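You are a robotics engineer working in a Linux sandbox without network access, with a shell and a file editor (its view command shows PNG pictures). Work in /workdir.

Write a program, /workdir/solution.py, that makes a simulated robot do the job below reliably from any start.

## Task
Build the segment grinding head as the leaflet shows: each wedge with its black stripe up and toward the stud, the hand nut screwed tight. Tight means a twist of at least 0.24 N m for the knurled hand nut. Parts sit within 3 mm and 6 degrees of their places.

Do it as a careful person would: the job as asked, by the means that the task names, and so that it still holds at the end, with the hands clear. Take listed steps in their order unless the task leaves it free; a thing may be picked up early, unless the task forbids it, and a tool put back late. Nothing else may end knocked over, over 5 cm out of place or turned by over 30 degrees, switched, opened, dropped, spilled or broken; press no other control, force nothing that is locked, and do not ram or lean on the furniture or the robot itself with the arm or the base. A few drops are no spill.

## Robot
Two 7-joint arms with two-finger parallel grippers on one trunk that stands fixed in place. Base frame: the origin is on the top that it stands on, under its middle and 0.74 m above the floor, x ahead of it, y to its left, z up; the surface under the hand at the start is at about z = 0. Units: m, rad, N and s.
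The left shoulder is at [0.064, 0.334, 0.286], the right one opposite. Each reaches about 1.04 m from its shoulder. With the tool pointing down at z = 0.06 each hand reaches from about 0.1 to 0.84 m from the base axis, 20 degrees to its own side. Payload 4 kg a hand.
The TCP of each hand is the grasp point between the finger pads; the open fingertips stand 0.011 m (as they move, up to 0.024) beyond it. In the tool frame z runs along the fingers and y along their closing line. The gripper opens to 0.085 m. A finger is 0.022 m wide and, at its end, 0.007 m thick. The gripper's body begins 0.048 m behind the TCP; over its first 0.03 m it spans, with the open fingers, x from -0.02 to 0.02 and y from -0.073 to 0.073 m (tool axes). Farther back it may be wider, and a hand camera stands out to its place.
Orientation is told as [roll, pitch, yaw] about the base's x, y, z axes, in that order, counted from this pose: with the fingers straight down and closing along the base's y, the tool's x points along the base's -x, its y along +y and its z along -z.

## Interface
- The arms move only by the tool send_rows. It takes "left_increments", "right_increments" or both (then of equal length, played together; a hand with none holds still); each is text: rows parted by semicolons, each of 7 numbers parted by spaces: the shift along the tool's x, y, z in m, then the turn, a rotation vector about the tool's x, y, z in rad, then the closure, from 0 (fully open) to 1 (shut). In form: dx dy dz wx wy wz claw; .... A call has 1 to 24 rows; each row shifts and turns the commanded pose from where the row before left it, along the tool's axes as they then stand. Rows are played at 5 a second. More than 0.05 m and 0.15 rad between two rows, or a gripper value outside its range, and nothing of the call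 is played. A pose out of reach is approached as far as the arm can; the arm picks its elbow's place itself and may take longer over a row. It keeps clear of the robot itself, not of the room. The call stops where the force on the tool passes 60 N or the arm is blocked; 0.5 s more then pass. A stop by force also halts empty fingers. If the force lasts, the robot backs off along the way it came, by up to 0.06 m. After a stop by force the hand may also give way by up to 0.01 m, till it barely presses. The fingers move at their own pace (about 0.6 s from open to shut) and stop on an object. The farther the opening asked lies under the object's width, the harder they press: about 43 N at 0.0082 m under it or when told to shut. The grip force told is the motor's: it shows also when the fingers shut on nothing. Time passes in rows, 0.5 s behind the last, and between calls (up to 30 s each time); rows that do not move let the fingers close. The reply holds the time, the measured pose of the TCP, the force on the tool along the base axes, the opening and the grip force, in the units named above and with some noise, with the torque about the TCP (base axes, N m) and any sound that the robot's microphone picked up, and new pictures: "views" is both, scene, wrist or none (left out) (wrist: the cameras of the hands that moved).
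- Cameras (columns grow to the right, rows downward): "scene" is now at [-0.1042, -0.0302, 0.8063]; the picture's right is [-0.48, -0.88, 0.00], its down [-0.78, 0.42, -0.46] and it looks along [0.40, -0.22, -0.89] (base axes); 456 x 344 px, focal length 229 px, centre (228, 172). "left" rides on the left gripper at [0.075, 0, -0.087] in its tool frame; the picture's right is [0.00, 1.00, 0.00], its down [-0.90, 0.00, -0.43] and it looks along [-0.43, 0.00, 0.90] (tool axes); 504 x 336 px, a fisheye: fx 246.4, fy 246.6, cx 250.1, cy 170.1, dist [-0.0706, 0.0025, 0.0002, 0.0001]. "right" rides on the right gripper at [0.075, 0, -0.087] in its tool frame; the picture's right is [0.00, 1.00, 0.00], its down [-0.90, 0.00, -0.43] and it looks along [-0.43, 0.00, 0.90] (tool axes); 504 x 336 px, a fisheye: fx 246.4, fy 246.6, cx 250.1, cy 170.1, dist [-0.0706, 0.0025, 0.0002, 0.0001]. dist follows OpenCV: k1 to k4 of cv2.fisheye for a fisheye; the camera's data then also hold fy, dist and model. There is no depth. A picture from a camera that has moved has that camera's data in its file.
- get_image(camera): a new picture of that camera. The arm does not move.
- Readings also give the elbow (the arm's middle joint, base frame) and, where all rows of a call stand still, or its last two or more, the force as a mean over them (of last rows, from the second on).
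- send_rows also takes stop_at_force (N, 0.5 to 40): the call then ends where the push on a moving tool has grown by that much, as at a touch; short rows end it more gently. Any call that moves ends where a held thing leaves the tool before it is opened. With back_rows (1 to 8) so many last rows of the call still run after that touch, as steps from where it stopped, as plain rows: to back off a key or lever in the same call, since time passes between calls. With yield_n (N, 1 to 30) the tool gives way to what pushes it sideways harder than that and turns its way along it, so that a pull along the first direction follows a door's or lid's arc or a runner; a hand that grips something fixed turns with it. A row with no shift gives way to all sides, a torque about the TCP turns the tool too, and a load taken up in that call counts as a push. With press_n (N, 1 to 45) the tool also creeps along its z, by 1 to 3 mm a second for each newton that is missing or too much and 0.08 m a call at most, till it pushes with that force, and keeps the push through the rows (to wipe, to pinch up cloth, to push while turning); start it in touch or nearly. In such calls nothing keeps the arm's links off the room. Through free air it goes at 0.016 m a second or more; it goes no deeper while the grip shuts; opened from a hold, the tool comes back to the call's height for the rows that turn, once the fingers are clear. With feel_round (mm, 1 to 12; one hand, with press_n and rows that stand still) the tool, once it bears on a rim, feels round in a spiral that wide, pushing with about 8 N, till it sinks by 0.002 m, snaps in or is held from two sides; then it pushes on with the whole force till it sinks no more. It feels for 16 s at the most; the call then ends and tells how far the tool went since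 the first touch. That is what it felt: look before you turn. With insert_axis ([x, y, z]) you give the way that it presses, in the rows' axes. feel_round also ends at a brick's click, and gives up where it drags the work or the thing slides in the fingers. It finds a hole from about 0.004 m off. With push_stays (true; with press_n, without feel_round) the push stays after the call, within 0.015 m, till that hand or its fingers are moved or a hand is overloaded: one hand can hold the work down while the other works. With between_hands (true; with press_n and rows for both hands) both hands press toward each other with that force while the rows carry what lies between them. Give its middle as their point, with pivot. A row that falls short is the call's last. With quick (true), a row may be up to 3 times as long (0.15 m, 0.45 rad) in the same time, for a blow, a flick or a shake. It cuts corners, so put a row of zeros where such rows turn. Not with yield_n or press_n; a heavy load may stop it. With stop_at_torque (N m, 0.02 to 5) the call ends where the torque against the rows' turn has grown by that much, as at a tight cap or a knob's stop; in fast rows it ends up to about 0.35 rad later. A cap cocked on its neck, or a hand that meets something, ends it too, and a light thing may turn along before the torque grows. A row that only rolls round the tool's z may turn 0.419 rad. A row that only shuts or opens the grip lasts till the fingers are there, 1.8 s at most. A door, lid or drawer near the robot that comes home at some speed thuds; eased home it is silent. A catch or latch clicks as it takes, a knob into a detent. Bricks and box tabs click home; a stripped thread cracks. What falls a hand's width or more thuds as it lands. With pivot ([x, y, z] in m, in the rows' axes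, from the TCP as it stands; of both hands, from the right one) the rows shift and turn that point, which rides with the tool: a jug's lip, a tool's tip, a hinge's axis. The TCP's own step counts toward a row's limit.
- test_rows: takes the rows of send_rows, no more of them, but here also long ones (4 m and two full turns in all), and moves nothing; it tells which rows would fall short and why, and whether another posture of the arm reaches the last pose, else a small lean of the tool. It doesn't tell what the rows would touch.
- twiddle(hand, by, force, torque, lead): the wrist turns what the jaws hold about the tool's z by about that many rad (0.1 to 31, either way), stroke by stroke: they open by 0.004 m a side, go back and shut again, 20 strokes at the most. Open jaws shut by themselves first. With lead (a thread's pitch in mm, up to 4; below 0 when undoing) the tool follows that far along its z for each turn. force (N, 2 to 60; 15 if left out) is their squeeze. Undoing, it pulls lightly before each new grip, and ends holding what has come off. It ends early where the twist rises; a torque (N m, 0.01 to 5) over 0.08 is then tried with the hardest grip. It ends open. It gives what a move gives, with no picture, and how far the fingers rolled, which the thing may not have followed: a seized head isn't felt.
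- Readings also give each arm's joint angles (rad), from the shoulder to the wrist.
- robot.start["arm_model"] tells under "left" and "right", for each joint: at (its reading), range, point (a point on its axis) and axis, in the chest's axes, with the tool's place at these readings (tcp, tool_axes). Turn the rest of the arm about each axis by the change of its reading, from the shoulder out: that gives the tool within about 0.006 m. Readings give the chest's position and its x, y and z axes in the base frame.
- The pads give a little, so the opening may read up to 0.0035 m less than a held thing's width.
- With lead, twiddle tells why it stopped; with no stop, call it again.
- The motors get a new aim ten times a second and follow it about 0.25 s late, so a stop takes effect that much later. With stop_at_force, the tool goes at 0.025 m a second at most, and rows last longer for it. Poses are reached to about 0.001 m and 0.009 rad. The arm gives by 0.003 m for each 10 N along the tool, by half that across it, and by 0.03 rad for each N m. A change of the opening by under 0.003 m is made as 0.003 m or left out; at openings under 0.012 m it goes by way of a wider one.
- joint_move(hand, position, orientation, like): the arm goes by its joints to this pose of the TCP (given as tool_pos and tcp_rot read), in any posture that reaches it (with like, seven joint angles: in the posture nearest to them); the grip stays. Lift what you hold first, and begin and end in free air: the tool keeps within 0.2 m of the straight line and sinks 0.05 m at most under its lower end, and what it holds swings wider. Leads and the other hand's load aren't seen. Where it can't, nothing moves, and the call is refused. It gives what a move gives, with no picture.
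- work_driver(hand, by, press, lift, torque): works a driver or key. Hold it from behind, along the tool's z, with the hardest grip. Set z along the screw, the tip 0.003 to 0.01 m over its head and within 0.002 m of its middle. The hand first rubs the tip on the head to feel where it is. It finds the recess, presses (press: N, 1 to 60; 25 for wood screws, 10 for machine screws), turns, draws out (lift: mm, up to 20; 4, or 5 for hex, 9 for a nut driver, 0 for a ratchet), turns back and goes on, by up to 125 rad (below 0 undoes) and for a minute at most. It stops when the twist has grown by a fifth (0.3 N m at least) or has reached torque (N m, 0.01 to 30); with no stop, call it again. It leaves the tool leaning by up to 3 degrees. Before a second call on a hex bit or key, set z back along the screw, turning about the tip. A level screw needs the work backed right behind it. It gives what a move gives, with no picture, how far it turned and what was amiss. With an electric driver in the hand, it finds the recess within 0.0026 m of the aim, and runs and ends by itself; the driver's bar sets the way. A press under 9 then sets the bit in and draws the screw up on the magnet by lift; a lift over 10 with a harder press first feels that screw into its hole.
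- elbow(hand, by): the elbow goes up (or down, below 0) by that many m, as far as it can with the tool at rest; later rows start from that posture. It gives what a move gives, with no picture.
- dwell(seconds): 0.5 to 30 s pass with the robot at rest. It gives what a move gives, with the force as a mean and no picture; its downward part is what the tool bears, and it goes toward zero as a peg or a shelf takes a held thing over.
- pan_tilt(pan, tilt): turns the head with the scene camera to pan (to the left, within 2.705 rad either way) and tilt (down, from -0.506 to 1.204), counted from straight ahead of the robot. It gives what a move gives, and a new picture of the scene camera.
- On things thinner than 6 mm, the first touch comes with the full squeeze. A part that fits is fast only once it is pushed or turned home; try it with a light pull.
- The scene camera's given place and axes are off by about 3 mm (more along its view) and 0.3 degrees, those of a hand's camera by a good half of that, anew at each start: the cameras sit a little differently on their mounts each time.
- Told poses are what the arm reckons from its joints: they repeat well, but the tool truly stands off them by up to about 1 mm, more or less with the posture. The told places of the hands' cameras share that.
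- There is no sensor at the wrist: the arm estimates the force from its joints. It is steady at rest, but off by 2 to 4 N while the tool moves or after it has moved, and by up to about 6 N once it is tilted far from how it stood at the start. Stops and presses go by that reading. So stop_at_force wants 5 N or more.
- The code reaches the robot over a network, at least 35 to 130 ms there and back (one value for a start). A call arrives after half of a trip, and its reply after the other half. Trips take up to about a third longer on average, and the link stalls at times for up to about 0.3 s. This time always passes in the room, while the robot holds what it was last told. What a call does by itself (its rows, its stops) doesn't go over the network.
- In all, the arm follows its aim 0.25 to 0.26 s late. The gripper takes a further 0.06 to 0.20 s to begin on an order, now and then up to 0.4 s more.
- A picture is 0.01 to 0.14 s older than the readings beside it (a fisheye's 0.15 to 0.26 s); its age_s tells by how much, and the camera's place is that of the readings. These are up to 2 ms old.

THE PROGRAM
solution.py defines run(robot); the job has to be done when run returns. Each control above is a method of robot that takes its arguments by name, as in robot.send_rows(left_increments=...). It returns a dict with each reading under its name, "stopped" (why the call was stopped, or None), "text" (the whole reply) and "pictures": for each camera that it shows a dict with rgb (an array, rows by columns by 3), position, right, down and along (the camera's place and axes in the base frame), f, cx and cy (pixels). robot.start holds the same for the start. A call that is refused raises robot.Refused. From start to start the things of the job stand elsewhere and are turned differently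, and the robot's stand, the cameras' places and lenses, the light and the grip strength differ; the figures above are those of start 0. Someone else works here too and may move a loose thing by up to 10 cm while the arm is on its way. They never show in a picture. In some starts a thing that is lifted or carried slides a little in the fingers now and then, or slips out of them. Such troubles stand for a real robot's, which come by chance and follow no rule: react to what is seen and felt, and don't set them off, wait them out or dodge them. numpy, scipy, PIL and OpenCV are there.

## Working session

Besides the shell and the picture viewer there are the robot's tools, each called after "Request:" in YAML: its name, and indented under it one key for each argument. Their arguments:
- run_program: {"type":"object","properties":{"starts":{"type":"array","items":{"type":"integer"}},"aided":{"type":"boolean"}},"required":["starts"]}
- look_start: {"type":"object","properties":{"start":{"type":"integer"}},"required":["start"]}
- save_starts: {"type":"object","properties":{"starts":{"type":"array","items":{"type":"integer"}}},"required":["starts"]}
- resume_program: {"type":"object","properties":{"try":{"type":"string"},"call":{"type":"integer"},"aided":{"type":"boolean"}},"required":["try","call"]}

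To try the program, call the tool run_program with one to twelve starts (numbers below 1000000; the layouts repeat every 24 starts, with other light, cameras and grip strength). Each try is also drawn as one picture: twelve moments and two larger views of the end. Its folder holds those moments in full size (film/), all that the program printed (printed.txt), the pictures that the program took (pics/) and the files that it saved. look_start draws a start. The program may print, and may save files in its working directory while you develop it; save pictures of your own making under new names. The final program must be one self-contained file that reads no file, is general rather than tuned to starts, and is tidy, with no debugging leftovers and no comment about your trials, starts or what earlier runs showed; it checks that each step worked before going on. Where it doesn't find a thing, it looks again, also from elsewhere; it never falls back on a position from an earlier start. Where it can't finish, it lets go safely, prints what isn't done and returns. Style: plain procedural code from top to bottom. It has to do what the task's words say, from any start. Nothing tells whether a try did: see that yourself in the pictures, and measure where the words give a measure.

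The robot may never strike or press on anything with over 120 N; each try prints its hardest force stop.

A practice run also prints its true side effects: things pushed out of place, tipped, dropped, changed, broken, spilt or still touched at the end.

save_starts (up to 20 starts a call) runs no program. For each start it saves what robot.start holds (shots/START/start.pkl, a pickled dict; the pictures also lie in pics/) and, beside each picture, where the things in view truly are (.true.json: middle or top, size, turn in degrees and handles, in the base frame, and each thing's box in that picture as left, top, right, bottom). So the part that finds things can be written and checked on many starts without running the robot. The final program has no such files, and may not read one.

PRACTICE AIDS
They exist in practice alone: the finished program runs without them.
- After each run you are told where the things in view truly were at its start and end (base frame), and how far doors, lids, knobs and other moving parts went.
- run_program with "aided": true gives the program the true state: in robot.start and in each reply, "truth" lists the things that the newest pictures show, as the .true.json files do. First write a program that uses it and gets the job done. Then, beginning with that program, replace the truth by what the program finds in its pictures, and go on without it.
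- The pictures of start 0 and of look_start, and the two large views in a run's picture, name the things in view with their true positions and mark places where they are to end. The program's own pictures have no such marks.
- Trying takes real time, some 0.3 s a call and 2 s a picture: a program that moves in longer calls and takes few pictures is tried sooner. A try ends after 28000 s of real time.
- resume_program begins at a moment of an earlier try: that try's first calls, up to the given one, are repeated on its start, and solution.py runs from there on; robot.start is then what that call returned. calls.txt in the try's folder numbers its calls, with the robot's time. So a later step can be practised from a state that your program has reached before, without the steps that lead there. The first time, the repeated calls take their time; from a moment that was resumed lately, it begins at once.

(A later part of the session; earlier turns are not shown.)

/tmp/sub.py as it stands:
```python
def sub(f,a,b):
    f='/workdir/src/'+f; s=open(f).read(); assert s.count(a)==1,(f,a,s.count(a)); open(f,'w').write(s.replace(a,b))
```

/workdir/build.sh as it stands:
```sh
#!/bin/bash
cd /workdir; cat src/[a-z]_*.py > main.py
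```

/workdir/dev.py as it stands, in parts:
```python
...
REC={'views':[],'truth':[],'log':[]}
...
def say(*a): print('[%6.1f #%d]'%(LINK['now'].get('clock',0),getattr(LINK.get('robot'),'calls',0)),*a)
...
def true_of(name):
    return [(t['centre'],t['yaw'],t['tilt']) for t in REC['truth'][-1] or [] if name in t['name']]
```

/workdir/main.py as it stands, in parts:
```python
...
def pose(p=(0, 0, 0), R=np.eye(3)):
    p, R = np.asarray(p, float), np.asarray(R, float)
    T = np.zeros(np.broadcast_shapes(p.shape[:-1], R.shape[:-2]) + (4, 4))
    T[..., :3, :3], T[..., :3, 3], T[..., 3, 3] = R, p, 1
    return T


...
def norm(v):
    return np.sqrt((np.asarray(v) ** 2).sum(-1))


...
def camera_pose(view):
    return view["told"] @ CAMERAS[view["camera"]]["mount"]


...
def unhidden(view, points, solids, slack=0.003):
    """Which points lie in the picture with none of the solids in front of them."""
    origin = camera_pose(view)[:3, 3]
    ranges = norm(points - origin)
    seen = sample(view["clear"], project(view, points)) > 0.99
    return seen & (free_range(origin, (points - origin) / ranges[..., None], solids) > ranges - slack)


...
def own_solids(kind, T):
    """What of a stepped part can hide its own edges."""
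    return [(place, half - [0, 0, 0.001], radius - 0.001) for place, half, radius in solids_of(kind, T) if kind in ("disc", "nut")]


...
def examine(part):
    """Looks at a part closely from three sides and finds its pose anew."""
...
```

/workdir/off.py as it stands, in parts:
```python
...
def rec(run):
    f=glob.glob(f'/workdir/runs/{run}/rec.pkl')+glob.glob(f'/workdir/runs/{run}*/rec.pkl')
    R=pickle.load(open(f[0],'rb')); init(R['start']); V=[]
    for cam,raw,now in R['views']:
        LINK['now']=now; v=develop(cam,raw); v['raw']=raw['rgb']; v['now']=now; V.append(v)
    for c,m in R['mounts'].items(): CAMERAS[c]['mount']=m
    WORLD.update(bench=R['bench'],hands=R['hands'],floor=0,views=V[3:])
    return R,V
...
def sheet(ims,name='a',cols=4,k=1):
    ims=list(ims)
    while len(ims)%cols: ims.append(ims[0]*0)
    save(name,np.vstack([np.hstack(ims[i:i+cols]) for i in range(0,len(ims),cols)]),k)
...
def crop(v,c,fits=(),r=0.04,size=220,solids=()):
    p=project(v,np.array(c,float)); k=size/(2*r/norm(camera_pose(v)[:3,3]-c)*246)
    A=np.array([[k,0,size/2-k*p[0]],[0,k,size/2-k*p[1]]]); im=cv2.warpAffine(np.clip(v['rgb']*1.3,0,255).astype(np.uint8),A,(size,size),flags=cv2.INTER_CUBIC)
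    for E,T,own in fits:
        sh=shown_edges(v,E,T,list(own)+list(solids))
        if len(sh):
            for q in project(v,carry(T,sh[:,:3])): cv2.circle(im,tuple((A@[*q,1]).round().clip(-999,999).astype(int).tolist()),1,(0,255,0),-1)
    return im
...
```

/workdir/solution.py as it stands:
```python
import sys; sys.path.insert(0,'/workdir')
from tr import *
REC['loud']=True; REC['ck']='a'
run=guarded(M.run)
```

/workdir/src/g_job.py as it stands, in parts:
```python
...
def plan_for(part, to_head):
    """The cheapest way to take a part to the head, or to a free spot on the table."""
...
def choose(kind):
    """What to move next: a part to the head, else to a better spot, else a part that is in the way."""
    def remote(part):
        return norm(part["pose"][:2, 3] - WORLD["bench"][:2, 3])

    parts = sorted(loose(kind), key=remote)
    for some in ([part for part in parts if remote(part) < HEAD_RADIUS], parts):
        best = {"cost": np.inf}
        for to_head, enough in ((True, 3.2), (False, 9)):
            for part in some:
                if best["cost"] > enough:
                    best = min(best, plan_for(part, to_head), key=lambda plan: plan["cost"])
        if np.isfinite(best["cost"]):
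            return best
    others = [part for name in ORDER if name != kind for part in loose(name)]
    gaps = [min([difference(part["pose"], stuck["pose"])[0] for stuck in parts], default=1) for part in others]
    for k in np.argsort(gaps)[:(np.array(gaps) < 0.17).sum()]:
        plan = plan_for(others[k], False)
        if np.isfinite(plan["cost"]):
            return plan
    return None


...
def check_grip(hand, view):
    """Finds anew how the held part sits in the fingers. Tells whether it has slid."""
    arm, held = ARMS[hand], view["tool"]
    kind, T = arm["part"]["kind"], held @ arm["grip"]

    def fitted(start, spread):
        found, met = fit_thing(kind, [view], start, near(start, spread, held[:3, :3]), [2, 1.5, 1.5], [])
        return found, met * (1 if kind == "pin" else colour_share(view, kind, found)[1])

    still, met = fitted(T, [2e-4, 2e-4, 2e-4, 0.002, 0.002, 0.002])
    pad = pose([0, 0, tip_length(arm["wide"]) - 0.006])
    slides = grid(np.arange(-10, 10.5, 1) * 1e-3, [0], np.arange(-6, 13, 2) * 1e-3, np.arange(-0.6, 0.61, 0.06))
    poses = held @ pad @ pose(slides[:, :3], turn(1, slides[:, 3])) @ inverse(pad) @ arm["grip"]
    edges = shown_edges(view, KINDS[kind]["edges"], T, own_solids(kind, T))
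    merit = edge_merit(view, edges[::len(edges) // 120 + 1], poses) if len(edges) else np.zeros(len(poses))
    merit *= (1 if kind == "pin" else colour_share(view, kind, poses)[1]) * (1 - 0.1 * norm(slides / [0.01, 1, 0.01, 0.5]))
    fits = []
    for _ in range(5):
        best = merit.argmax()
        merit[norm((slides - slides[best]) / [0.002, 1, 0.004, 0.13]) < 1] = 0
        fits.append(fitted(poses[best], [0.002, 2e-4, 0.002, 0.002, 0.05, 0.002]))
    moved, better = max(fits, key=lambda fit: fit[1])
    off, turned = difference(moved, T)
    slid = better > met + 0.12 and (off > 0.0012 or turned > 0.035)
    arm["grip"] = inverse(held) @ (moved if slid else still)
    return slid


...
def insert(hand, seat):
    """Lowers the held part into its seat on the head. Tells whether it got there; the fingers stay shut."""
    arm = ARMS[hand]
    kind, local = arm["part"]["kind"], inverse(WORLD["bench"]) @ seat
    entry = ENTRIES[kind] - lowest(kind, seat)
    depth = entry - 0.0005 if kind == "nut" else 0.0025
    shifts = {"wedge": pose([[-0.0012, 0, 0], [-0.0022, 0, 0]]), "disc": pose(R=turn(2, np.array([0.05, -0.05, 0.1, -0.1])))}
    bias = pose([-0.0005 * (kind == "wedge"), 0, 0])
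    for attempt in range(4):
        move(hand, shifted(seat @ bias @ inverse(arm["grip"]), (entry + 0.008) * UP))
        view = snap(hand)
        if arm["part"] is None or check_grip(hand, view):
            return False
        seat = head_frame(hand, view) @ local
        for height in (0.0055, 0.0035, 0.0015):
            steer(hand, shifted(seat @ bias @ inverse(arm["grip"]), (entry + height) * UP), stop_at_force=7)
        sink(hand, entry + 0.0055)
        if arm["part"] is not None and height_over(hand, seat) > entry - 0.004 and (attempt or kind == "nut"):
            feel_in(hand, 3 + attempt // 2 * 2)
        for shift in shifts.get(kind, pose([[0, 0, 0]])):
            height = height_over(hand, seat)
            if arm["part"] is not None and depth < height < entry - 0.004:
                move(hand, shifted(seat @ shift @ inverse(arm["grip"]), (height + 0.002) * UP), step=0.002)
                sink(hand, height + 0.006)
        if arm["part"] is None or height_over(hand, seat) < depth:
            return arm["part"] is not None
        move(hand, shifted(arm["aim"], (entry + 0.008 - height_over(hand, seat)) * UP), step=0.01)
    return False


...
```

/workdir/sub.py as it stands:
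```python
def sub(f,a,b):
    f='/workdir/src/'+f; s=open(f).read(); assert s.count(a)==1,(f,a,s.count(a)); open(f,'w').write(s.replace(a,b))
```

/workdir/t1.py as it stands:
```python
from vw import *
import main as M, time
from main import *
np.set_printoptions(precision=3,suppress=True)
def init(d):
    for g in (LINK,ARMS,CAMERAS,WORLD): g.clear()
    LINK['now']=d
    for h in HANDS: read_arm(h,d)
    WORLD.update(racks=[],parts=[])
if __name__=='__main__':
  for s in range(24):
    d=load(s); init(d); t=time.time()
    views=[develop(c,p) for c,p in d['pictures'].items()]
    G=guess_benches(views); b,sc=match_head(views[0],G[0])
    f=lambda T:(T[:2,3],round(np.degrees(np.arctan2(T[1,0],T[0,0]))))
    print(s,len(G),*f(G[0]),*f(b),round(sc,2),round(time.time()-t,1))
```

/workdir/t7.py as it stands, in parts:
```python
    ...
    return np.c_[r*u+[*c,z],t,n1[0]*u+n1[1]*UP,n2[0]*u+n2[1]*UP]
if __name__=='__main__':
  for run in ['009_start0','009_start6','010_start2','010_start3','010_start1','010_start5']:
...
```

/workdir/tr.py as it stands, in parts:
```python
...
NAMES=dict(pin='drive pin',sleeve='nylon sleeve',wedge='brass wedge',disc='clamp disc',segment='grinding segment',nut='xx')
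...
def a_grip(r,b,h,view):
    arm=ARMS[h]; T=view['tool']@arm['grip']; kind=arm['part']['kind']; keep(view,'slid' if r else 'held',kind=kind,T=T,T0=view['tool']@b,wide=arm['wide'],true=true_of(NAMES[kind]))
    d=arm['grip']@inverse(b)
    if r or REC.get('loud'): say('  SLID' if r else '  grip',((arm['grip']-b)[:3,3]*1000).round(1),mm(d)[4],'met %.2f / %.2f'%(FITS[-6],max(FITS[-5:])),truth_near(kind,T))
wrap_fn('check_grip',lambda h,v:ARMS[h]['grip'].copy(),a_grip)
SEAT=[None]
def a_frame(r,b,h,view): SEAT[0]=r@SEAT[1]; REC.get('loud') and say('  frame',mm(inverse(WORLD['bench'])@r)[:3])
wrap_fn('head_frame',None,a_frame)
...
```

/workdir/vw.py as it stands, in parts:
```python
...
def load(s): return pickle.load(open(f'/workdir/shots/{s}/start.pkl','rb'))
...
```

Request:
run_program:
  starts: [4]
  aided: true

```text
start 4: the program ran to its end; ended at 518 s after 476 calls; force stops 0; side effects: none; picture: runs/013_start4/film.png
truly, at the start (base frame, m): grinding segment middle [0.163, -0.354, 0.043], turned -121.0 degrees; brass wedge middle [0.178, -0.48, 0.02], turned -144.0 degrees; grinding segment middle [0.19, -0.415, 0.043], turned -87.0 degrees; brass wedge middle [0.461, -0.631, 0.02], turned 5.0 degrees; grinding segment middle [0.154, -0.187, 0.043], turned 150.0 degrees; brass wedge middle [0.102, -0.602, 0.02], turned 112.0 degrees; grinding segment middle [0.232, -0.123, 0.043], turned -178.0 degrees; brass wedge middle [0.436, -0.714, 0.02], turned 4.0 degrees; grinding segment middle [0.376, -0.297, 0.043], turned 143.0 degrees; brass wedge middle [0.495, -0.536, 0.02], turned -107.0 degrees; grinding segment middle [0.263, -0.311, 0.043], turned 138.0 degrees; brass wedge middle [0.471, -0.363, 0.02], turned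 143.0 degrees; drive pin middle [0.252, -0.618, 0.029], turned 176.0 degrees; drive pin middle [0.311, -0.623, 0.029], turned 176.0 degrees; nylon sleeve middle [0.377, -0.774, 0.007], turned -41.0 degrees; clamp disc middle [0.459, -0.079, 0.013], turned -178.0 degrees
truly, at the end (base frame, m): grinding segment middle [0.326, -0.025, 0.043], turned -44.0 degrees; brass wedge middle [0.234, -0.835, 0.005], turned -135.0 degrees; grinding segment middle [0.145, -0.025, 0.043], turned 0.0 degrees; brass wedge middle [0.461, -0.631, 0.02], turned 5.0 degrees; grinding segment middle [0.154, -0.187, 0.043], turned 150.0 degrees; brass wedge middle [0.102, -0.602, 0.02], turned 112.0 degrees; grinding segment middle [0.232, -0.123, 0.043], turned -178.0 degrees; brass wedge middle [0.436, -0.714, 0.02], turned 4.0 degrees; grinding segment middle [0.264, -0.747, 0.043], turned 90.0 degrees; brass wedge middle [0.495, -0.536, 0.02], turned -107.0 degrees; grinding segment middle [0.103, -0.805, 0.043], turned 45.0 degrees; brass wedge middle [0.147, -0.703, 0.02], turned 45.0 degrees; drive pin middle [0.325, -0.097, 0.023], turned -169.0 degrees; drive pin middle [0.287, -0.723, 0.023], turned 122.0 degrees; nylon sleeve middle [0.377, -0.774, 0.007], turned -41.0 degrees; clamp disc middle [0.459, -0.079, 0.013], turned -178.0 degrees
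[0.53 0.07 0.85] TRUE off [ -11.2 -200.1   -0.1] tilt 0 (mine 32)
[ 411.5 #392]   identify pin 3 0.28 [ 77.  -63.8  19.4] up [0.49 0.82 0.31] TRUE off [-133.9 -233.8    3.6] tilt 0 (mine 72)
[ 411.5 #392]   identify pin 3 0.26 [-41.  -23.8  77.2] up [0.12 0.69 0.72] TRUE off [ -15.9 -274.1  -54.2] tilt 0 (mine 44)
[ 411.5 #392]   identify pin 3 0.00
[ 411.5 #392]   identify pin 3 0.33 [-79.8  20.   50.8] up [0.65 0.04 0.76] TRUE off [ 60.8 308.1 -27.8] tilt 0 (mine 40)
[ 411.5 #392]   identify pin 3 0.23 [  29.6 -103.2   22.7] up [ 0.1  -0.35 -0.93] TRUE off [ -86.4 -194.5    0.3] tilt 0 (mine 21)
[ 431.9 #406]   FORGET pin by examine [-80.  20.  51.]
[ 431.9 #406]   identify pin 3 0.25 [-72.   36.5  32.8] up [ 0.59 -0.7   0.4 ] TRUE off [ 52.9 291.6  -9.8] tilt 0 (mine 66)
[ 431.9 #406] plan segment right TABLE cost 8.0 [-155.    10.1   42.5] up [0. 0. 1.] w 18 tilt 15
[ 438.3 #410]   confirm 0.49 [ 0.6  0.3 -0. ] TRUE off [ 0.3 -0.5  0.5] tilt 0 (mine 0)
[ 445.1 #415]   set down
[ 448.1 #418]   jm right
[ 450.2 #419]   jm right
[ 452.9 #421]   grip [-0.  -0.4 -0. ] -0.01 met 0.37 / 0.42 TRUE off [ 0.4 -0.2  0.9] tilt 0 (mine 0)
[ 455.8 #425]   grip [-0.  0. -0.] -0.0 met 0.41 / 0.47 TRUE off [0.3 0.4 0.7] tilt 0 (mine 0)
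[ 458.2 #426]   sink  -> 
[ 460.2 #428] plan segment right TABLE cost 8.2 [-181.2   70.4   42.5] up [ 0. -0.  1.] w 18 tilt 30
[ 465.7 #432]   confirm 0.53 [ 0.7 -0.  -0. ] TRUE off [-0.7  0.4  0.5] tilt 0 (mine 0)
[ 472.6 #437]   set down
[ 477.7 #441]   grip [-0.  -0.2 -0. ] -0.0 met 0.32 / 0.43 TRUE off [-1.  -0.1  0.4] tilt 0 (mine 0)
[ 480.7 #445]   grip [-0.1 -0.  -0. ] -0.0 met 0.38 / 0.49 TRUE off [-0.3 -0.1  0.8] tilt 0 (mine 0)
[ 483.2 #446]   sink  -> 
[ 485.3 #448] plan wedge right TABLE cost 9.1 [-169.   -55.5   19.7] up [0.13 0.05 0.99] w 30 tilt 37
[ 492.1 #452]   jm right
[ 494.1 #453]   jm right
[ 496.8 #455]   confirm 0.56 [1.3 0.2 0. ] TRUE off [1.8 0.1 0.3] tilt 0 (mine 8)
[ 502.8 #459]   set down
[ 506.1 #463]   SLID [-5.3 -0.   6.8] 0.25 met 0.13 / 0.65 TRUE off [-4.1 -5.4  2.3] tilt 7 (mine 0)
[ 507.9 #467]   grip [ 0.1 -0.   0.1] 0.0 met 0.65 / 0.67 TRUE off [-5.  -5.   2.5] tilt 8 (mine 0)
[ 510.8 #471]   grip [0.1 0.  0.1] 0.0 met 0.70 / 0.72 TRUE off [-3.9 -5.5  2.8] tilt 8 (mine 0)
[ 513.4 #472]   sink  -> 
[ 515.6 #474] NO PLAN pin ['[ 34.6 140.3   5.1] up [-0.42 -0.91 -0.  ]', '[-72.   36.5  32.8] up [ 0.59 -0.7   0.4 ]'] 0
Not done: pin, sleeve, wedge, disc, segment, nut
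[ 518.4 #476] cpu 71.7 pictures 102
```

```bash
cd /workdir; head -40 runs/013_start4/printed.txt | cut -c1-170; cat > kv.py <<'E'
from off import *
import os
def kept(run,ck=None):
    R=pickle.load(open(glob.glob(f'runs/{run}*/rec.pkl')[0],'rb'))
    for c,m in R['mounts'].items(): CAMERAS[c]={'mount':m}
    WORLD.update(bench=R['bench'],floor=0)
    return R['kept']
def show(K,size=300,cols=5,r=None):
    ims=[]
    for k in K:
        v=dict(k['view']); v['rgb']=255*(v['rgb']/255)**0.75/1.2
        im=crop(v,k['T'][:3,3],[(KINDS[k['kind']]['edges'],k['T'],own_solids(k['kind'],k['T']))],r or max(0.035,KINDS[k['kind']]['size'].max()*.66),size)
        cv2.putText(im,'%s %.0f'%(k['tag'],k['now']['clock']),(3,14),0,.5,(255,255,0),1); ims.append(im)
    sheet(ims,cols=min(cols,len(ims)))
if __name__=='__main__':
    K=kept(sys.argv[1]); tags=sys.argv[2].split(','); kinds=sys.argv[3].split(',') if len(sys.argv)>3 and sys.argv[3]!='all' else None
    t0,t1=(float(sys.argv[4]),float(sys.argv[5])) if len(sys.argv)>4 else (0,1e9)
    show([k for k in K if (k['tag'] in tags or tags==['all']) and (not kinds or k['kind'] in kinds) and t0<=k['now']['clock']<=t1][:15])
E
python kv.py 013 pick,held,slid all 0 200
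```

```text
[  24.6 #18] survey
[  27.9 #21]   jm right
[  59.3 #58]   jm right
[  62.4 #60] stock {'wedge': (0, 2)} ['right']
[  62.4 #60] checkpoint a_pin call 60
[  62.4 #60] plan pin right head cost 0.9 [ -32.1 -198.1   28.5] up [-0. -0.  1.] w 10 tilt 0
[  98.5 #64]   confirm 0.57 [-0.7  1.4 -0. ] TRUE off [ 0.3 -1.1  0.5] tilt 0 (mine 0)
[ 107.2 #72]   grip [-0.  0.  0.] -0.0 met 0.37 / 0.39 TRUE off [1.  0.  0.2] tilt 0 (mine 0)
[ 109.1 #75]   SLID [ 5.8 -0.   7.4] -26.98 met 0.43 / 0.59 TRUE off [ 2.  -5.6  6.8] tilt 0 (mine 27)
[ 109.1 #75]   INSERT FAILED
[ 112.8 #80]   grip [ 0. -0.  0.] 0.0 met 0.25 / 0.56 TRUE off [-2.2 -8.6  3.5] tilt 27 (mine 0)
[ 114.7 #83]   SLID [-4.9  0.  -9.7] 27.78 met 0.14 / 0.62 TRUE off [ 0.2  0.5 -2.1] tilt 27 (mine 28)
[ 114.7 #83]   INSERT FAILED
[ 118.5 #88]   SLID [-4.6  0.   2.2] 9.45 met 0.15 / 0.49 TRUE off [-0.5  3.7 -0.3] tilt 1 (mine 9)
[ 120.7 #92]   SLID [ 2.2 -0.   1.3] -10.93 met 0.29 / 0.59 TRUE off [0.7 1.5 0.8] tilt 10 (mine 11)
[ 122.8 #96]   grip [-0. -0. -0.] 0.0 met 0.41 / 0.47 TRUE off [1.4 1.2 1.2] tilt 1 (mine 0)
[ 124.7 #99]   SLID [-2.7 -0.   4.1] 3.27 met 0.49 / 0.65 TRUE off [2.  3.6 5. ] tilt 1 (mine 3)
[ 124.7 #99]   INSERT FAILED
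[ 126.0 #100]   set down
[ 128.5 #103]   jm right
[ 131.8 #105]   grip [-0. -0. -0.] -0.0 met 0.65 / 0.82 TRUE off [3.5 2.1 5.4] tilt 3 (mine 0)
[ 134.7 #109]   grip [0. 0. 0.] -0.01 met 0.62 / 0.72 TRUE off [3.9 2.1 5.3] tilt 3 (mine 0)
[ 136.8 #110]   sink  -> 
[ 150.8 #124]   FORGET pin by examine [ -60. -300.   23.]
[ 150.8 #124]   identify pin 3 0.00
[ 150.8 #124] plan pin right head cost 0.8 [ -91.9 -193.6   28.5] up [-0. -0.  1.] w 10 tilt 0
[ 153.8 #128]   confirm 0.58 [-1.  2. -0.] TRUE off [ 1.3 -1.4  0.5] tilt 0 (mine 0)
[ 162.6 #136]   SLID [-2.5 -0.  -2. ] 9.96 met 0.20 / 0.43 TRUE off [-0.3  2.4 -1.5] tilt 0 (mine 10)
[ 165.2 #140]   SLID [-3.9 -0.   9.7] -6.89 met 0.30 / 0.64 TRUE off [2.5 6.5 6.7] tilt 10 (mine 7)
[ 167.3 #144]   grip [-0.1 -0.  -0. ] 0.0 met 0.57 / 0.68 TRUE off [4.1 4.8 7.8] tilt 3 (mine 0)
[ 169.4 #147]   SLID [ 3.  -0.  -1.4] 7.44 met 0.56 / 0.69 TRUE off [3.1 2.4 5.9] tilt 3 (mine 7)
[ 169.4 #147]   INSERT FAILED
[ 172.1 #152]   SLID [-6.5 -0.   6. ] -4.54 met 0.20 / 0.60 TRUE off [ 6.4  9.8 10. ] tilt 11 (mine 5)
[ 174.3 #156]   grip [-0. -0. -0.] 0.0 met 0.74 / 0.74 TRUE off [ 8.6  8.2 11.7] tilt 6 (mine 0)
[ 176.1 #159]   SLID [ 2.9 -0.  -3.7] -0.42 met 0.45 / 0.66 TRUE off [5.9 5.  7.8] tilt 6 (mine 1)
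[ 176.1 #159]   INSERT FAILED
[ 179.0 #164]   SLID [ 1.9  0.  -2.5] -3.46 met 0.52 / 0.75 TRUE off [5.  2.3 5.3] tilt 6 (mine 4)
[ 181.0 #168]   grip [0. 0. 0.] -0.0 met 0.57 / 0.68 TRUE off [3.7 3.4 5.5] tilt 2 (mine 0)
[ 182.8 #171]   SLID [ 1.6 -0.   0.3] 9.03 met 0.43 / 0.71 TRUE off [3.3 2.1 6.9] tilt 2 (mine 9)
[ 182.8 #171]   INSERT FAILED
```

View /workdir/view/a.png

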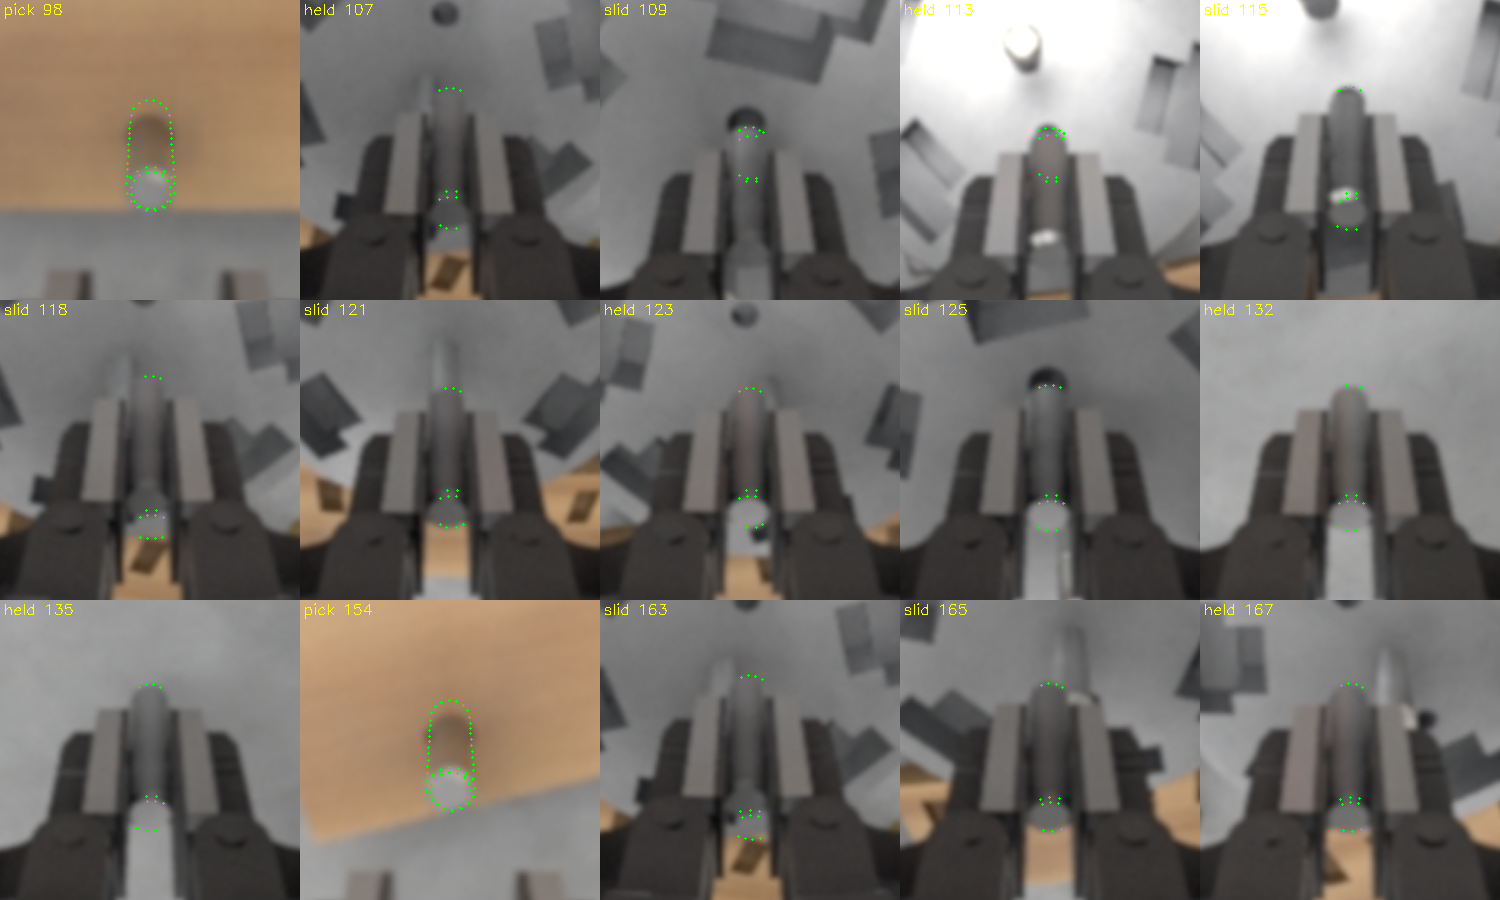

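```bash
cd /workdir; python - <<'E'
from kv import *
K=kept('013')
A=[k for k in K if k['kind']=='wedge']
B=[dict(k,T=k['T0'],tag='was') for k in A if k['tag']=='slid']
R=pickle.load(open('runs/013_start4/rec.pkl','rb'))
P=[]
for k in K:
    if k['tag']=='identify' and k['kind']=='pin':
        for c in ([0.287,-0.723,0.023],[0.325,-0.097,0.023]):
            T=pose(c); d=norm(camera_pose(k['view'])[:3,3]-c)
            if unhidden(k['view'],T[None,:3,3],[])[0] and not any(p['view'] is k['view'] or p['now']['clock']==k['now']['clock'] and np.allclose(p['view']['told'],k['view']['told']) for p in P): P.append(dict(k,T=T,d=d,tag='%.2f'%d))
P=sorted(P,key=lambda p:p['d'])[:10]
for p in P: p['kind']='pin'
import kv
ims=[]
for k in A+B+P:
    v=dict(k['view']); v['rgb']=255*(v['rgb']/255)**0.75/1.2
    im=crop(v,k['T'][:3,3],[(KINDS[k['kind']]['edges'],k['T'],[])] if k['kind']=='wedge' else [],0.04,300); cv2.putText(im,'%s %.0f'%(k['tag'],k['now']['clock']),(3,14),0,.5,(255,255,0),1); ims.append(im)
sheet(ims,cols=5)
E
grep -n -e wedge runs/013_start4/printed.txt | cut -c1-170
```

```text
4:[  62.4 #60] stock {'wedge': (0, 2)} ['right']
98:[ 326.0 #311] plan wedge right TABLE cost 6.1 [125.5  61.6  20. ] up [-0.  0.  1.] w 30 tilt 0
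145:[ 485.3 #448] plan wedge right TABLE cost 9.1 [-169.   -55.5   19.7] up [0.13 0.05 0.99] w 30 tilt 37
155:Not done: pin, sleeve, wedge, disc, segment, nut
```

View /workdir/view/a.png

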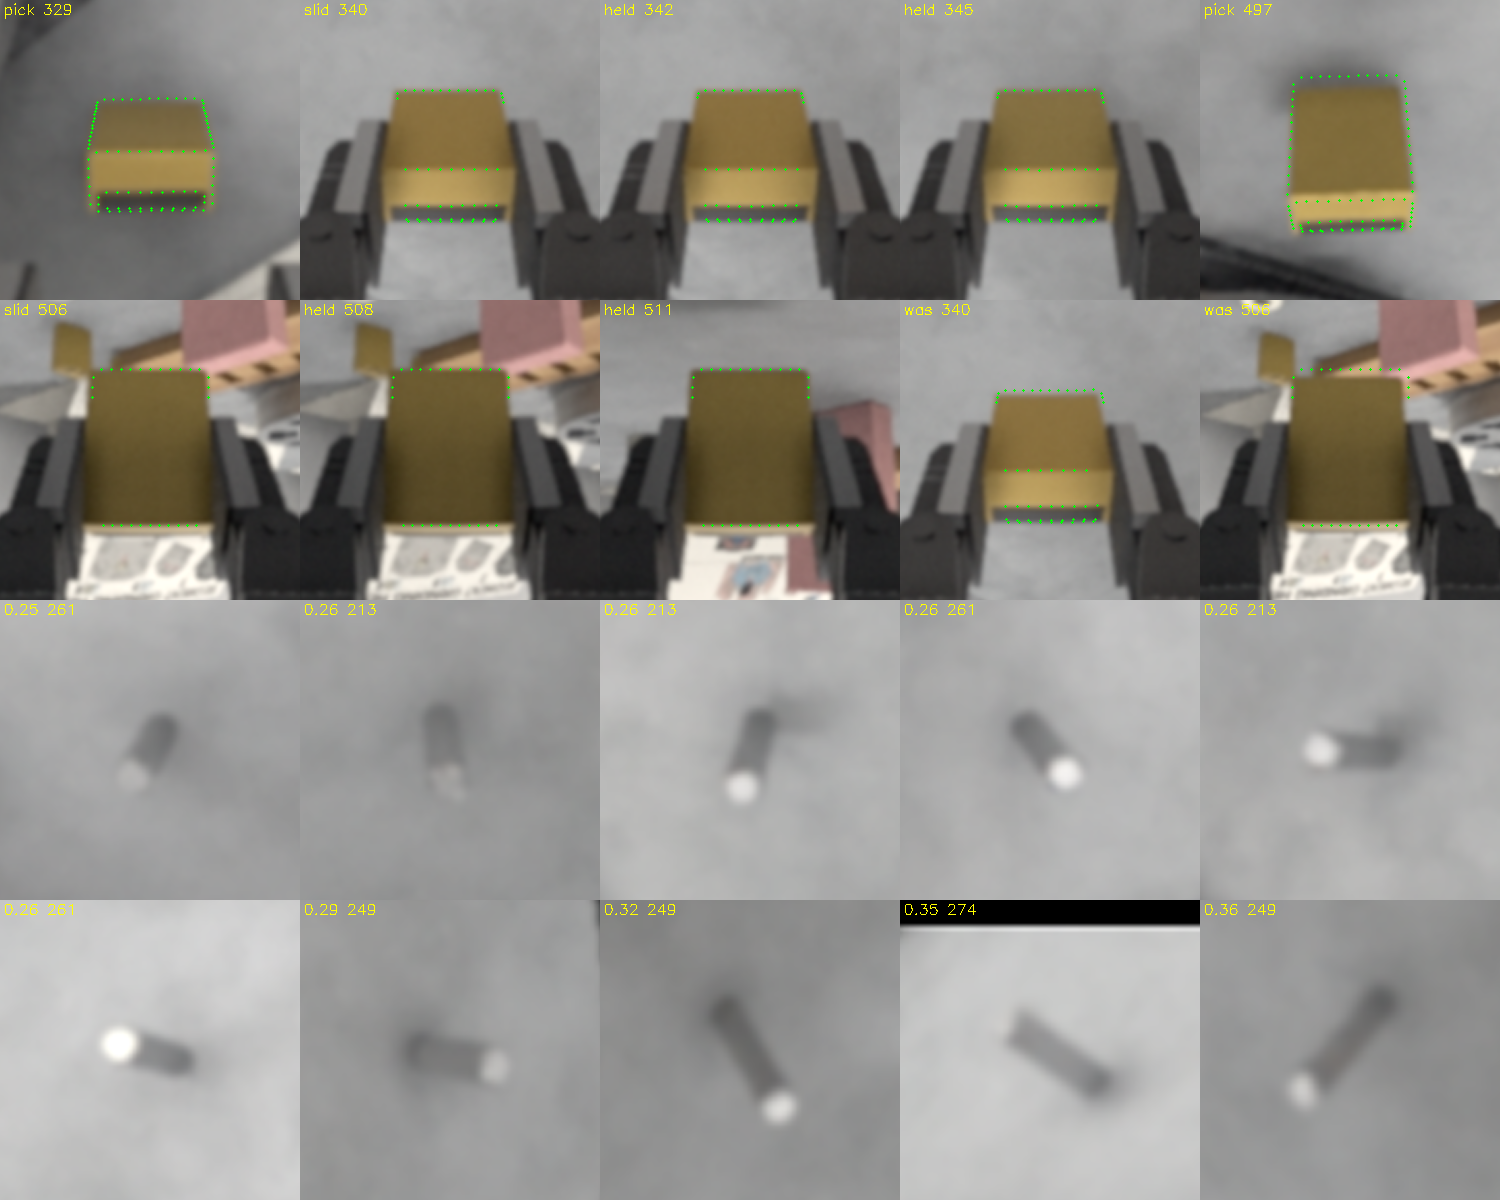

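```bash
cd /workdir; python - <<'E'
from sub import sub
sub('g_job.py','    slid = better > met + 0.12 and','    slid = False and better > met + 0.12 and')
sub('g_job.py','''        plan = plan_for(others[k], False)
        if np.isfinite(plan["cost"]):
            return plan
''','''        if not others[k]["sure"]:
            examine(others[k])
        plan = {"cost": np.inf} if others[k]["pose"] is None else plan_for(others[k], False)
        if np.isfinite(plan["cost"]):
            return plan
''')
sub('g_job.py','''    depth = entry - 0.0005 if kind == "nut" else 0.0025
''','''    depth = {"nut": entry - 0.0005, "pin": 0.007}.get(kind, 0.0028)
''')
s=open('tr.py').read()
s=s.replace("    if r or REC.get('loud'): say('  SLID'","    far=min([norm(np.array(c)-T[:3,3]) for c,y,t in true_of(NAMES[kind])] or [0])\n    if r or far>.002 or REC.get('all'): say('  SLID'")
s=s.replace("REC.get('loud') and say('  frame'","REC.get('all') and say('  frame'")
open('tr.py','w').write(s)
E
./build.sh; sed -i "s/REC\['ck'\]='a'/REC['ck']=None/" solution.py
```

```text
(no output)
```

Request:
run_program:
  starts: [4,0]
  aided: true

```text
start 4: the program ran to its end; ended at 1749 s after 1290 calls; force stops 0; side effects: none; picture: runs/014_start4/film.png
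truly, at the start (base frame, m): grinding segment middle [0.163, -0.354, 0.043], turned -121.0 degrees; brass wedge middle [0.178, -0.48, 0.02], turned -144.0 degrees; grinding segment middle [0.19, -0.415, 0.043], turned -87.0 degrees; brass wedge middle [0.461, -0.631, 0.02], turned 5.0 degrees; grinding segment middle [0.154, -0.187, 0.043], turned 150.0 degrees; brass wedge middle [0.102, -0.602, 0.02], turned 112.0 degrees; grinding segment middle [0.232, -0.123, 0.043], turned -178.0 degrees; brass wedge middle [0.436, -0.714, 0.02], turned 4.0 degrees; grinding segment middle [0.376, -0.297, 0.043], turned 143.0 degrees; brass wedge middle [0.495, -0.536, 0.02], turned -107.0 degrees; grinding segment middle [0.263, -0.311, 0.043], turned 138.0 degrees; brass wedge middle [0.471, -0.363, 0.02], turned 143.0 degrees; drive pin middle [0.252, -0.618, 0.029], turned 176.0 degrees; drive pin middle [0.311, -0.623, 0.029], turned 176.0 degrees; nylon sleeve middle [0.377, -0.774, 0.007], turned -41.0 degrees; clamp disc middle [0.459, -0.079, 0.013], turned -178.0 degrees
truly, at the end (base frame, m): 
 -0.49 13.6 ] -> [-0.15 -0.06 10.8 ]
[1538.0 #1271]   stop: send_rows stopped in row 2 (right hand): it sank and bears again, or is held from two sides; the commanded pose is now the measured one 
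[1544.1 #1271]   FELT [-0.14 -0.1  10.6 ] stopped in row 2 (right hand): it sank and bears again, or is held fro
None {'stopped': None, 'clock': 1609.7, 'head pan, tilt': [-0.536, 0.955], 'fingers rolled': 17.104, 'strokes': 6} _pos: [0.3446, -0.425, 0.1315]
right_tcp_rot: [0.004, -0.005, -1.395]
right_ft_force: [-1.4, 0.3, 0.4]
right_mean force: [-1.19, 0.57, 0.65]
right_moment: [-0.01, -0.16, 0.02]
right_gripper_width: 0.0531
right_gripper_force: 0.0
right_joint angles: [0.698, 0.84, 1.67, 2.264, -0.927, 1.189, -3.06]
right_elbow: [0.311, -0.1349, 0.562]
chest position: [-0.0, 0.0, 0.2858]
chest axes: [[1.0, 0.0, 0.0], [0.0, 1.0, 0.0], [0.0, 0.0, 1.0]]
head pan, tilt: [-0.536, 0.955]
fingers rolled: 17.104
strokes: 6
None {'stopped': None, 'clock': 1669.4, 'head pan, tilt': [-0.536, 0.955], 'fingers rolled': 12.566, 'strokes': 5} _pos: [0.3448, -0.4253, 0.1296]
right_tcp_rot: [-0.005, -0.011, -1.4]
right_ft_force: [-0.7, 0.3, 0.8]
right_mean force: [-0.7, 0.17, 0.96]
right_moment: [0.04, -0.18, -0.06]
right_gripper_width: 0.0525
right_gripper_force: 0.1
right_joint angles: [0.7, 0.857, 1.672, 2.262, -0.932, 1.194, -3.067]
right_elbow: [0.314, -0.1321, 0.557]
chest position: [-0.0, 0.0, 0.2858]
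chest axes: [[1.0, 0.0, 0.0], [0.0, 1.0, 0.0], [0.0, 0.0, 1.0]]
head pan, tilt: [-0.536, 0.955]
fingers rolled: 12.566
strokes: 5
[1669.4 #1274]   stop: twiddle the twist at the wrist rose to the torque asked for 
the twist at the wrist rose to the torque asked for {'stopped': 'the twist at the wrist rose to the torque asked for', 'clock': 1723.6, 'head pan, tilt': [-0.536, 0.955], 'fingers rolled': 8.604, 'strokes': 5} 0.216]
right_ft_force: [-0.5, 1.3, -0.1]
right_mean force: [-0.31, 1.43, -0.13]
right_moment: [-0.08, -0.13, 0.04]
right_gripper_width: 0.0525
right_gripper_force: 0.0
right_joint angles: [0.607, 0.496, 1.25, 2.26, -0.639, 0.822, -1.855]
right_elbow: [0.234, -0.2209, 0.653]
chest position: [-0.0, 0.0, 0.2858]
chest axes: [[1.0, 0.0, 0.0], [0.0, 1.0, 0.0], [0.0, 0.0, 1.0]]
head pan, tilt: [-0.536, 0.955]
fingers rolled: 8.604
strokes: 5
stopped: the twist at the wrist rose to the torque asked for
[1727.2 #1279]   jm right
[1729.3 #1280]   jm right
[1739.8 #1286]   jm right
  inspect nut [0.41 0.59 0.5 ] [ 0.  -0.  -0.4]
[1748.6 #1290] cpu 91.5 pictures 185

start 0: the program ran to its end; ended at 523 s after 423 calls; force stops 0; side effects: none; picture: runs/014_start0/film.png
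truly, at the start (base frame, m): grinding segment middle [0.011, -0.172, 0.043], turned 40.0 degrees; brass wedge middle [0.252, -0.768, 0.02], turned -113.0 degrees; grinding segment middle [0.534, -0.137, 0.043], turned 90.0 degrees; brass wedge middle [0.154, -0.606, 0.02], turned 155.0 degrees; grinding segment middle [0.151, -0.375, 0.043], turned 122.0 degrees; brass wedge middle [0.153, -0.471, 0.02], turned 179.0 degrees; grinding segment middle [0.117, -0.267, 0.043], turned 5.0 degrees; brass wedge middle [0.174, -0.522, 0.02], turned 8.0 degrees; grinding segment middle [0.414, -0.451, 0.043], turned 137.0 degrees; brass wedge middle [0.355, -0.482, 0.02], turned 165.0 degrees; grinding segment middle [0.259, -0.255, 0.043], turned -73.0 degrees; brass wedge middle [0.242, -0.48, 0.02], turned 64.0 degrees; drive pin middle [0.242, -0.604, 0.029], turned 177.0 degrees; drive pin middle [0.302, -0.607, 0.029], turned 177.0 degrees; nylon sleeve middle [0.372, -0.701, 0.007], turned 148.0 degrees; clamp disc middle [0.443, 0.004, 0.013], turned -32.0 degrees
truly, at the end (base frame, m): grinding segment middle [0.357, -0.339, 0.078], turned -150.0 degrees; brass wedge middle [0.341, -0.348, 0.05], turned 30.0 degrees; grinding segment middle [0.294, -0.447, 0.078], turned 90.0 degrees; brass wedge middle [0.342, -0.402, 0.05], turned -30.0 degrees; grinding segment middle [0.151, -0.375, 0.043], turned 122.0 degrees; brass wedge middle [0.248, -0.402, 0.05], turned -150.0 degrees; grinding segment middle [0.295, -0.303, 0.078], turned -90.0 degrees; brass wedge middle [0.295, -0.321, 0.05], turned 90.0 degrees; grinding segment middle [0.232, -0.339, 0.078], turned 150.0 degrees; brass wedge middle [0.295, -0.429, 0.05], turned -90.0 degrees; grinding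 segment middle [0.233, -0.411, 0.078], turned -150.0 degrees; brass wedge middle [0.248, -0.348, 0.05], turned 150.0 degrees; drive pin middle [0.294, -0.342, 0.063], turned -150.0 degrees; drive pin middle [0.295, -0.407, 0.063], turned -135.0 degrees; nylon sleeve middle [0.295, -0.374, 0.063], turned -117.0 degrees; clamp disc middle [0.295, -0.375, 0.083], turned -90.0 degrees
1   20. ] up [-0.  0.  1.] w 30 tilt 0
[ 289.1 #231]   confirm 0.81 [ 0.5  0.  -0. ] TRUE off [ 0.3 -0.1  0. ] tilt 0 (mine 0)
[ 309.9 #246]   sink [-0.53  0.35 27.22] -> [1.59 0.12 0.11]
[ 311.8 #248] plan wedge right head cost 1.2 [ -42.9 -393.4   20. ] up [-0. -0.  1.] w 30 tilt 0
[ 315.6 #252]   confirm 0.79 [ 0.4 -0.  -0. ] TRUE off [0.6 0.3 0. ] tilt 0 (mine 0)
[ 334.6 #268]   sink [-0.44  0.01 27.59] -> [0.3  0.04 0.49]
  inspect wedge [0.87 0.69 0.66] [-0.7 -0.1 -0.5]
  inspect wedge [1.32 0.75 0.72] [ 0.   1.  -0.8]
  inspect wedge [0.7  1.87 0.73] [-0.   0.3 -0.6]
  inspect wedge [0.74 0.87 0.71] [-0.6  0.1 -0.4]
  inspect wedge [0.48 1.5  0.71] [-0.  -0.1 -0.5]
  inspect wedge [0.75 0.53 0.7 ] [ 0.5 -0.3 -0.5]
[ 348.2 #278] plan disc right head cost 1.4 [147.8 378.8  13. ] up [ 0. -0.  1.] w 38 tilt 0
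[ 352.6 #282]   confirm 0.68 [ 0.4  0.  -0. ] TRUE off [ 0.4  0.1 -0. ] tilt 0 (mine 0)
[ 371.2 #298]   sink [ 0.46 -0.07 39.12] -> [-0.04 -0.17  0.42]
  inspect disc [1.22 0.59 0.56] [-0.  -0.4 -1.2]
[ 385.3 #309] plan segment right head cost 1.8 [-36.3 120.2  42.6] up [-0.  0.  1.] w 18 tilt 15
[ 389.4 #313]   confirm 0.52 [ 0.9 -0.1 -0. ] TRUE off [ 0.2 -0.2  0.5] tilt 0 (mine 0)
[ 406.7 #329]   sink [-0.1   0.14 21.5 ] -> [-0.03  0.63 -0.2 ]
[ 408.6 #331] plan segment right head cost 1.4 [118.5 -75.3  42.5] up [-0.  0. -1.] w 50 tilt 15
[ 412.8 #335]   confirm 0.56 [ 0.6 -0.5 -0. ] TRUE off [ 0.8 -0.3  0.5] tilt 0 (mine 0)
[ 429.9 #351]   sink [ -0.26  -0.52 -21.24] -> [-0.06  0.04  0.46]
[ 431.8 #353] plan segment right head cost 2.9 [-178.1  108.6   42.5] up [ 0. -0.  1.] w 18 tilt 30
[ 437.0 #357]   confirm 0.54 [ 0.6  0.5 -0. ] TRUE off [ 0.3 -1.4  0.5] tilt 0 (mine 0)
[ 454.3 #372]   sink [ 0.37 -0.29 21.79] -> [ 0.16  0.21 -0.36]
[ 456.2 #374] plan segment right head cost 1.0 [238.4 238.4  42.5] up [0. 0. 1.] w 50 tilt 0
[ 460.7 #378]   confirm 0.53 [ 1. -0.  0.] TRUE off [ 0.3 -0.4  0.5] tilt 0 (mine 0)
[ 479.5 #393]   sink [-0.78 -0.99 21.68] -> [-0.78  0.32 -0.42]
[ 481.4 #395] plan segment right head cost 1.9 [-283.7  202.5   42.5] up [0. 0. 1.] w 18 tilt 15
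[ 485.0 #398]   jm right
[ 488.4 #399]   jm right
[ 492.4 #401]   confirm 0.49 [0.  0.7 0. ] TRUE off [ 0.4 -0.5  0.5] tilt 0 (mine 0)
[ 505.0 #409]   jm right
[ 507.2 #410]   jm right
[ 517.2 #419]   sink [ 0.43 -0.5  21.45] -> [-0.46  0.54 -0.37]
[ 519.1 #421] NO PLAN segment ['[-144.1   -0.5   42.5] up [-0.  0.  1.]'] 0
Not done: segment, nut
[ 523.0 #423] cpu 63.0 pictures 70
```

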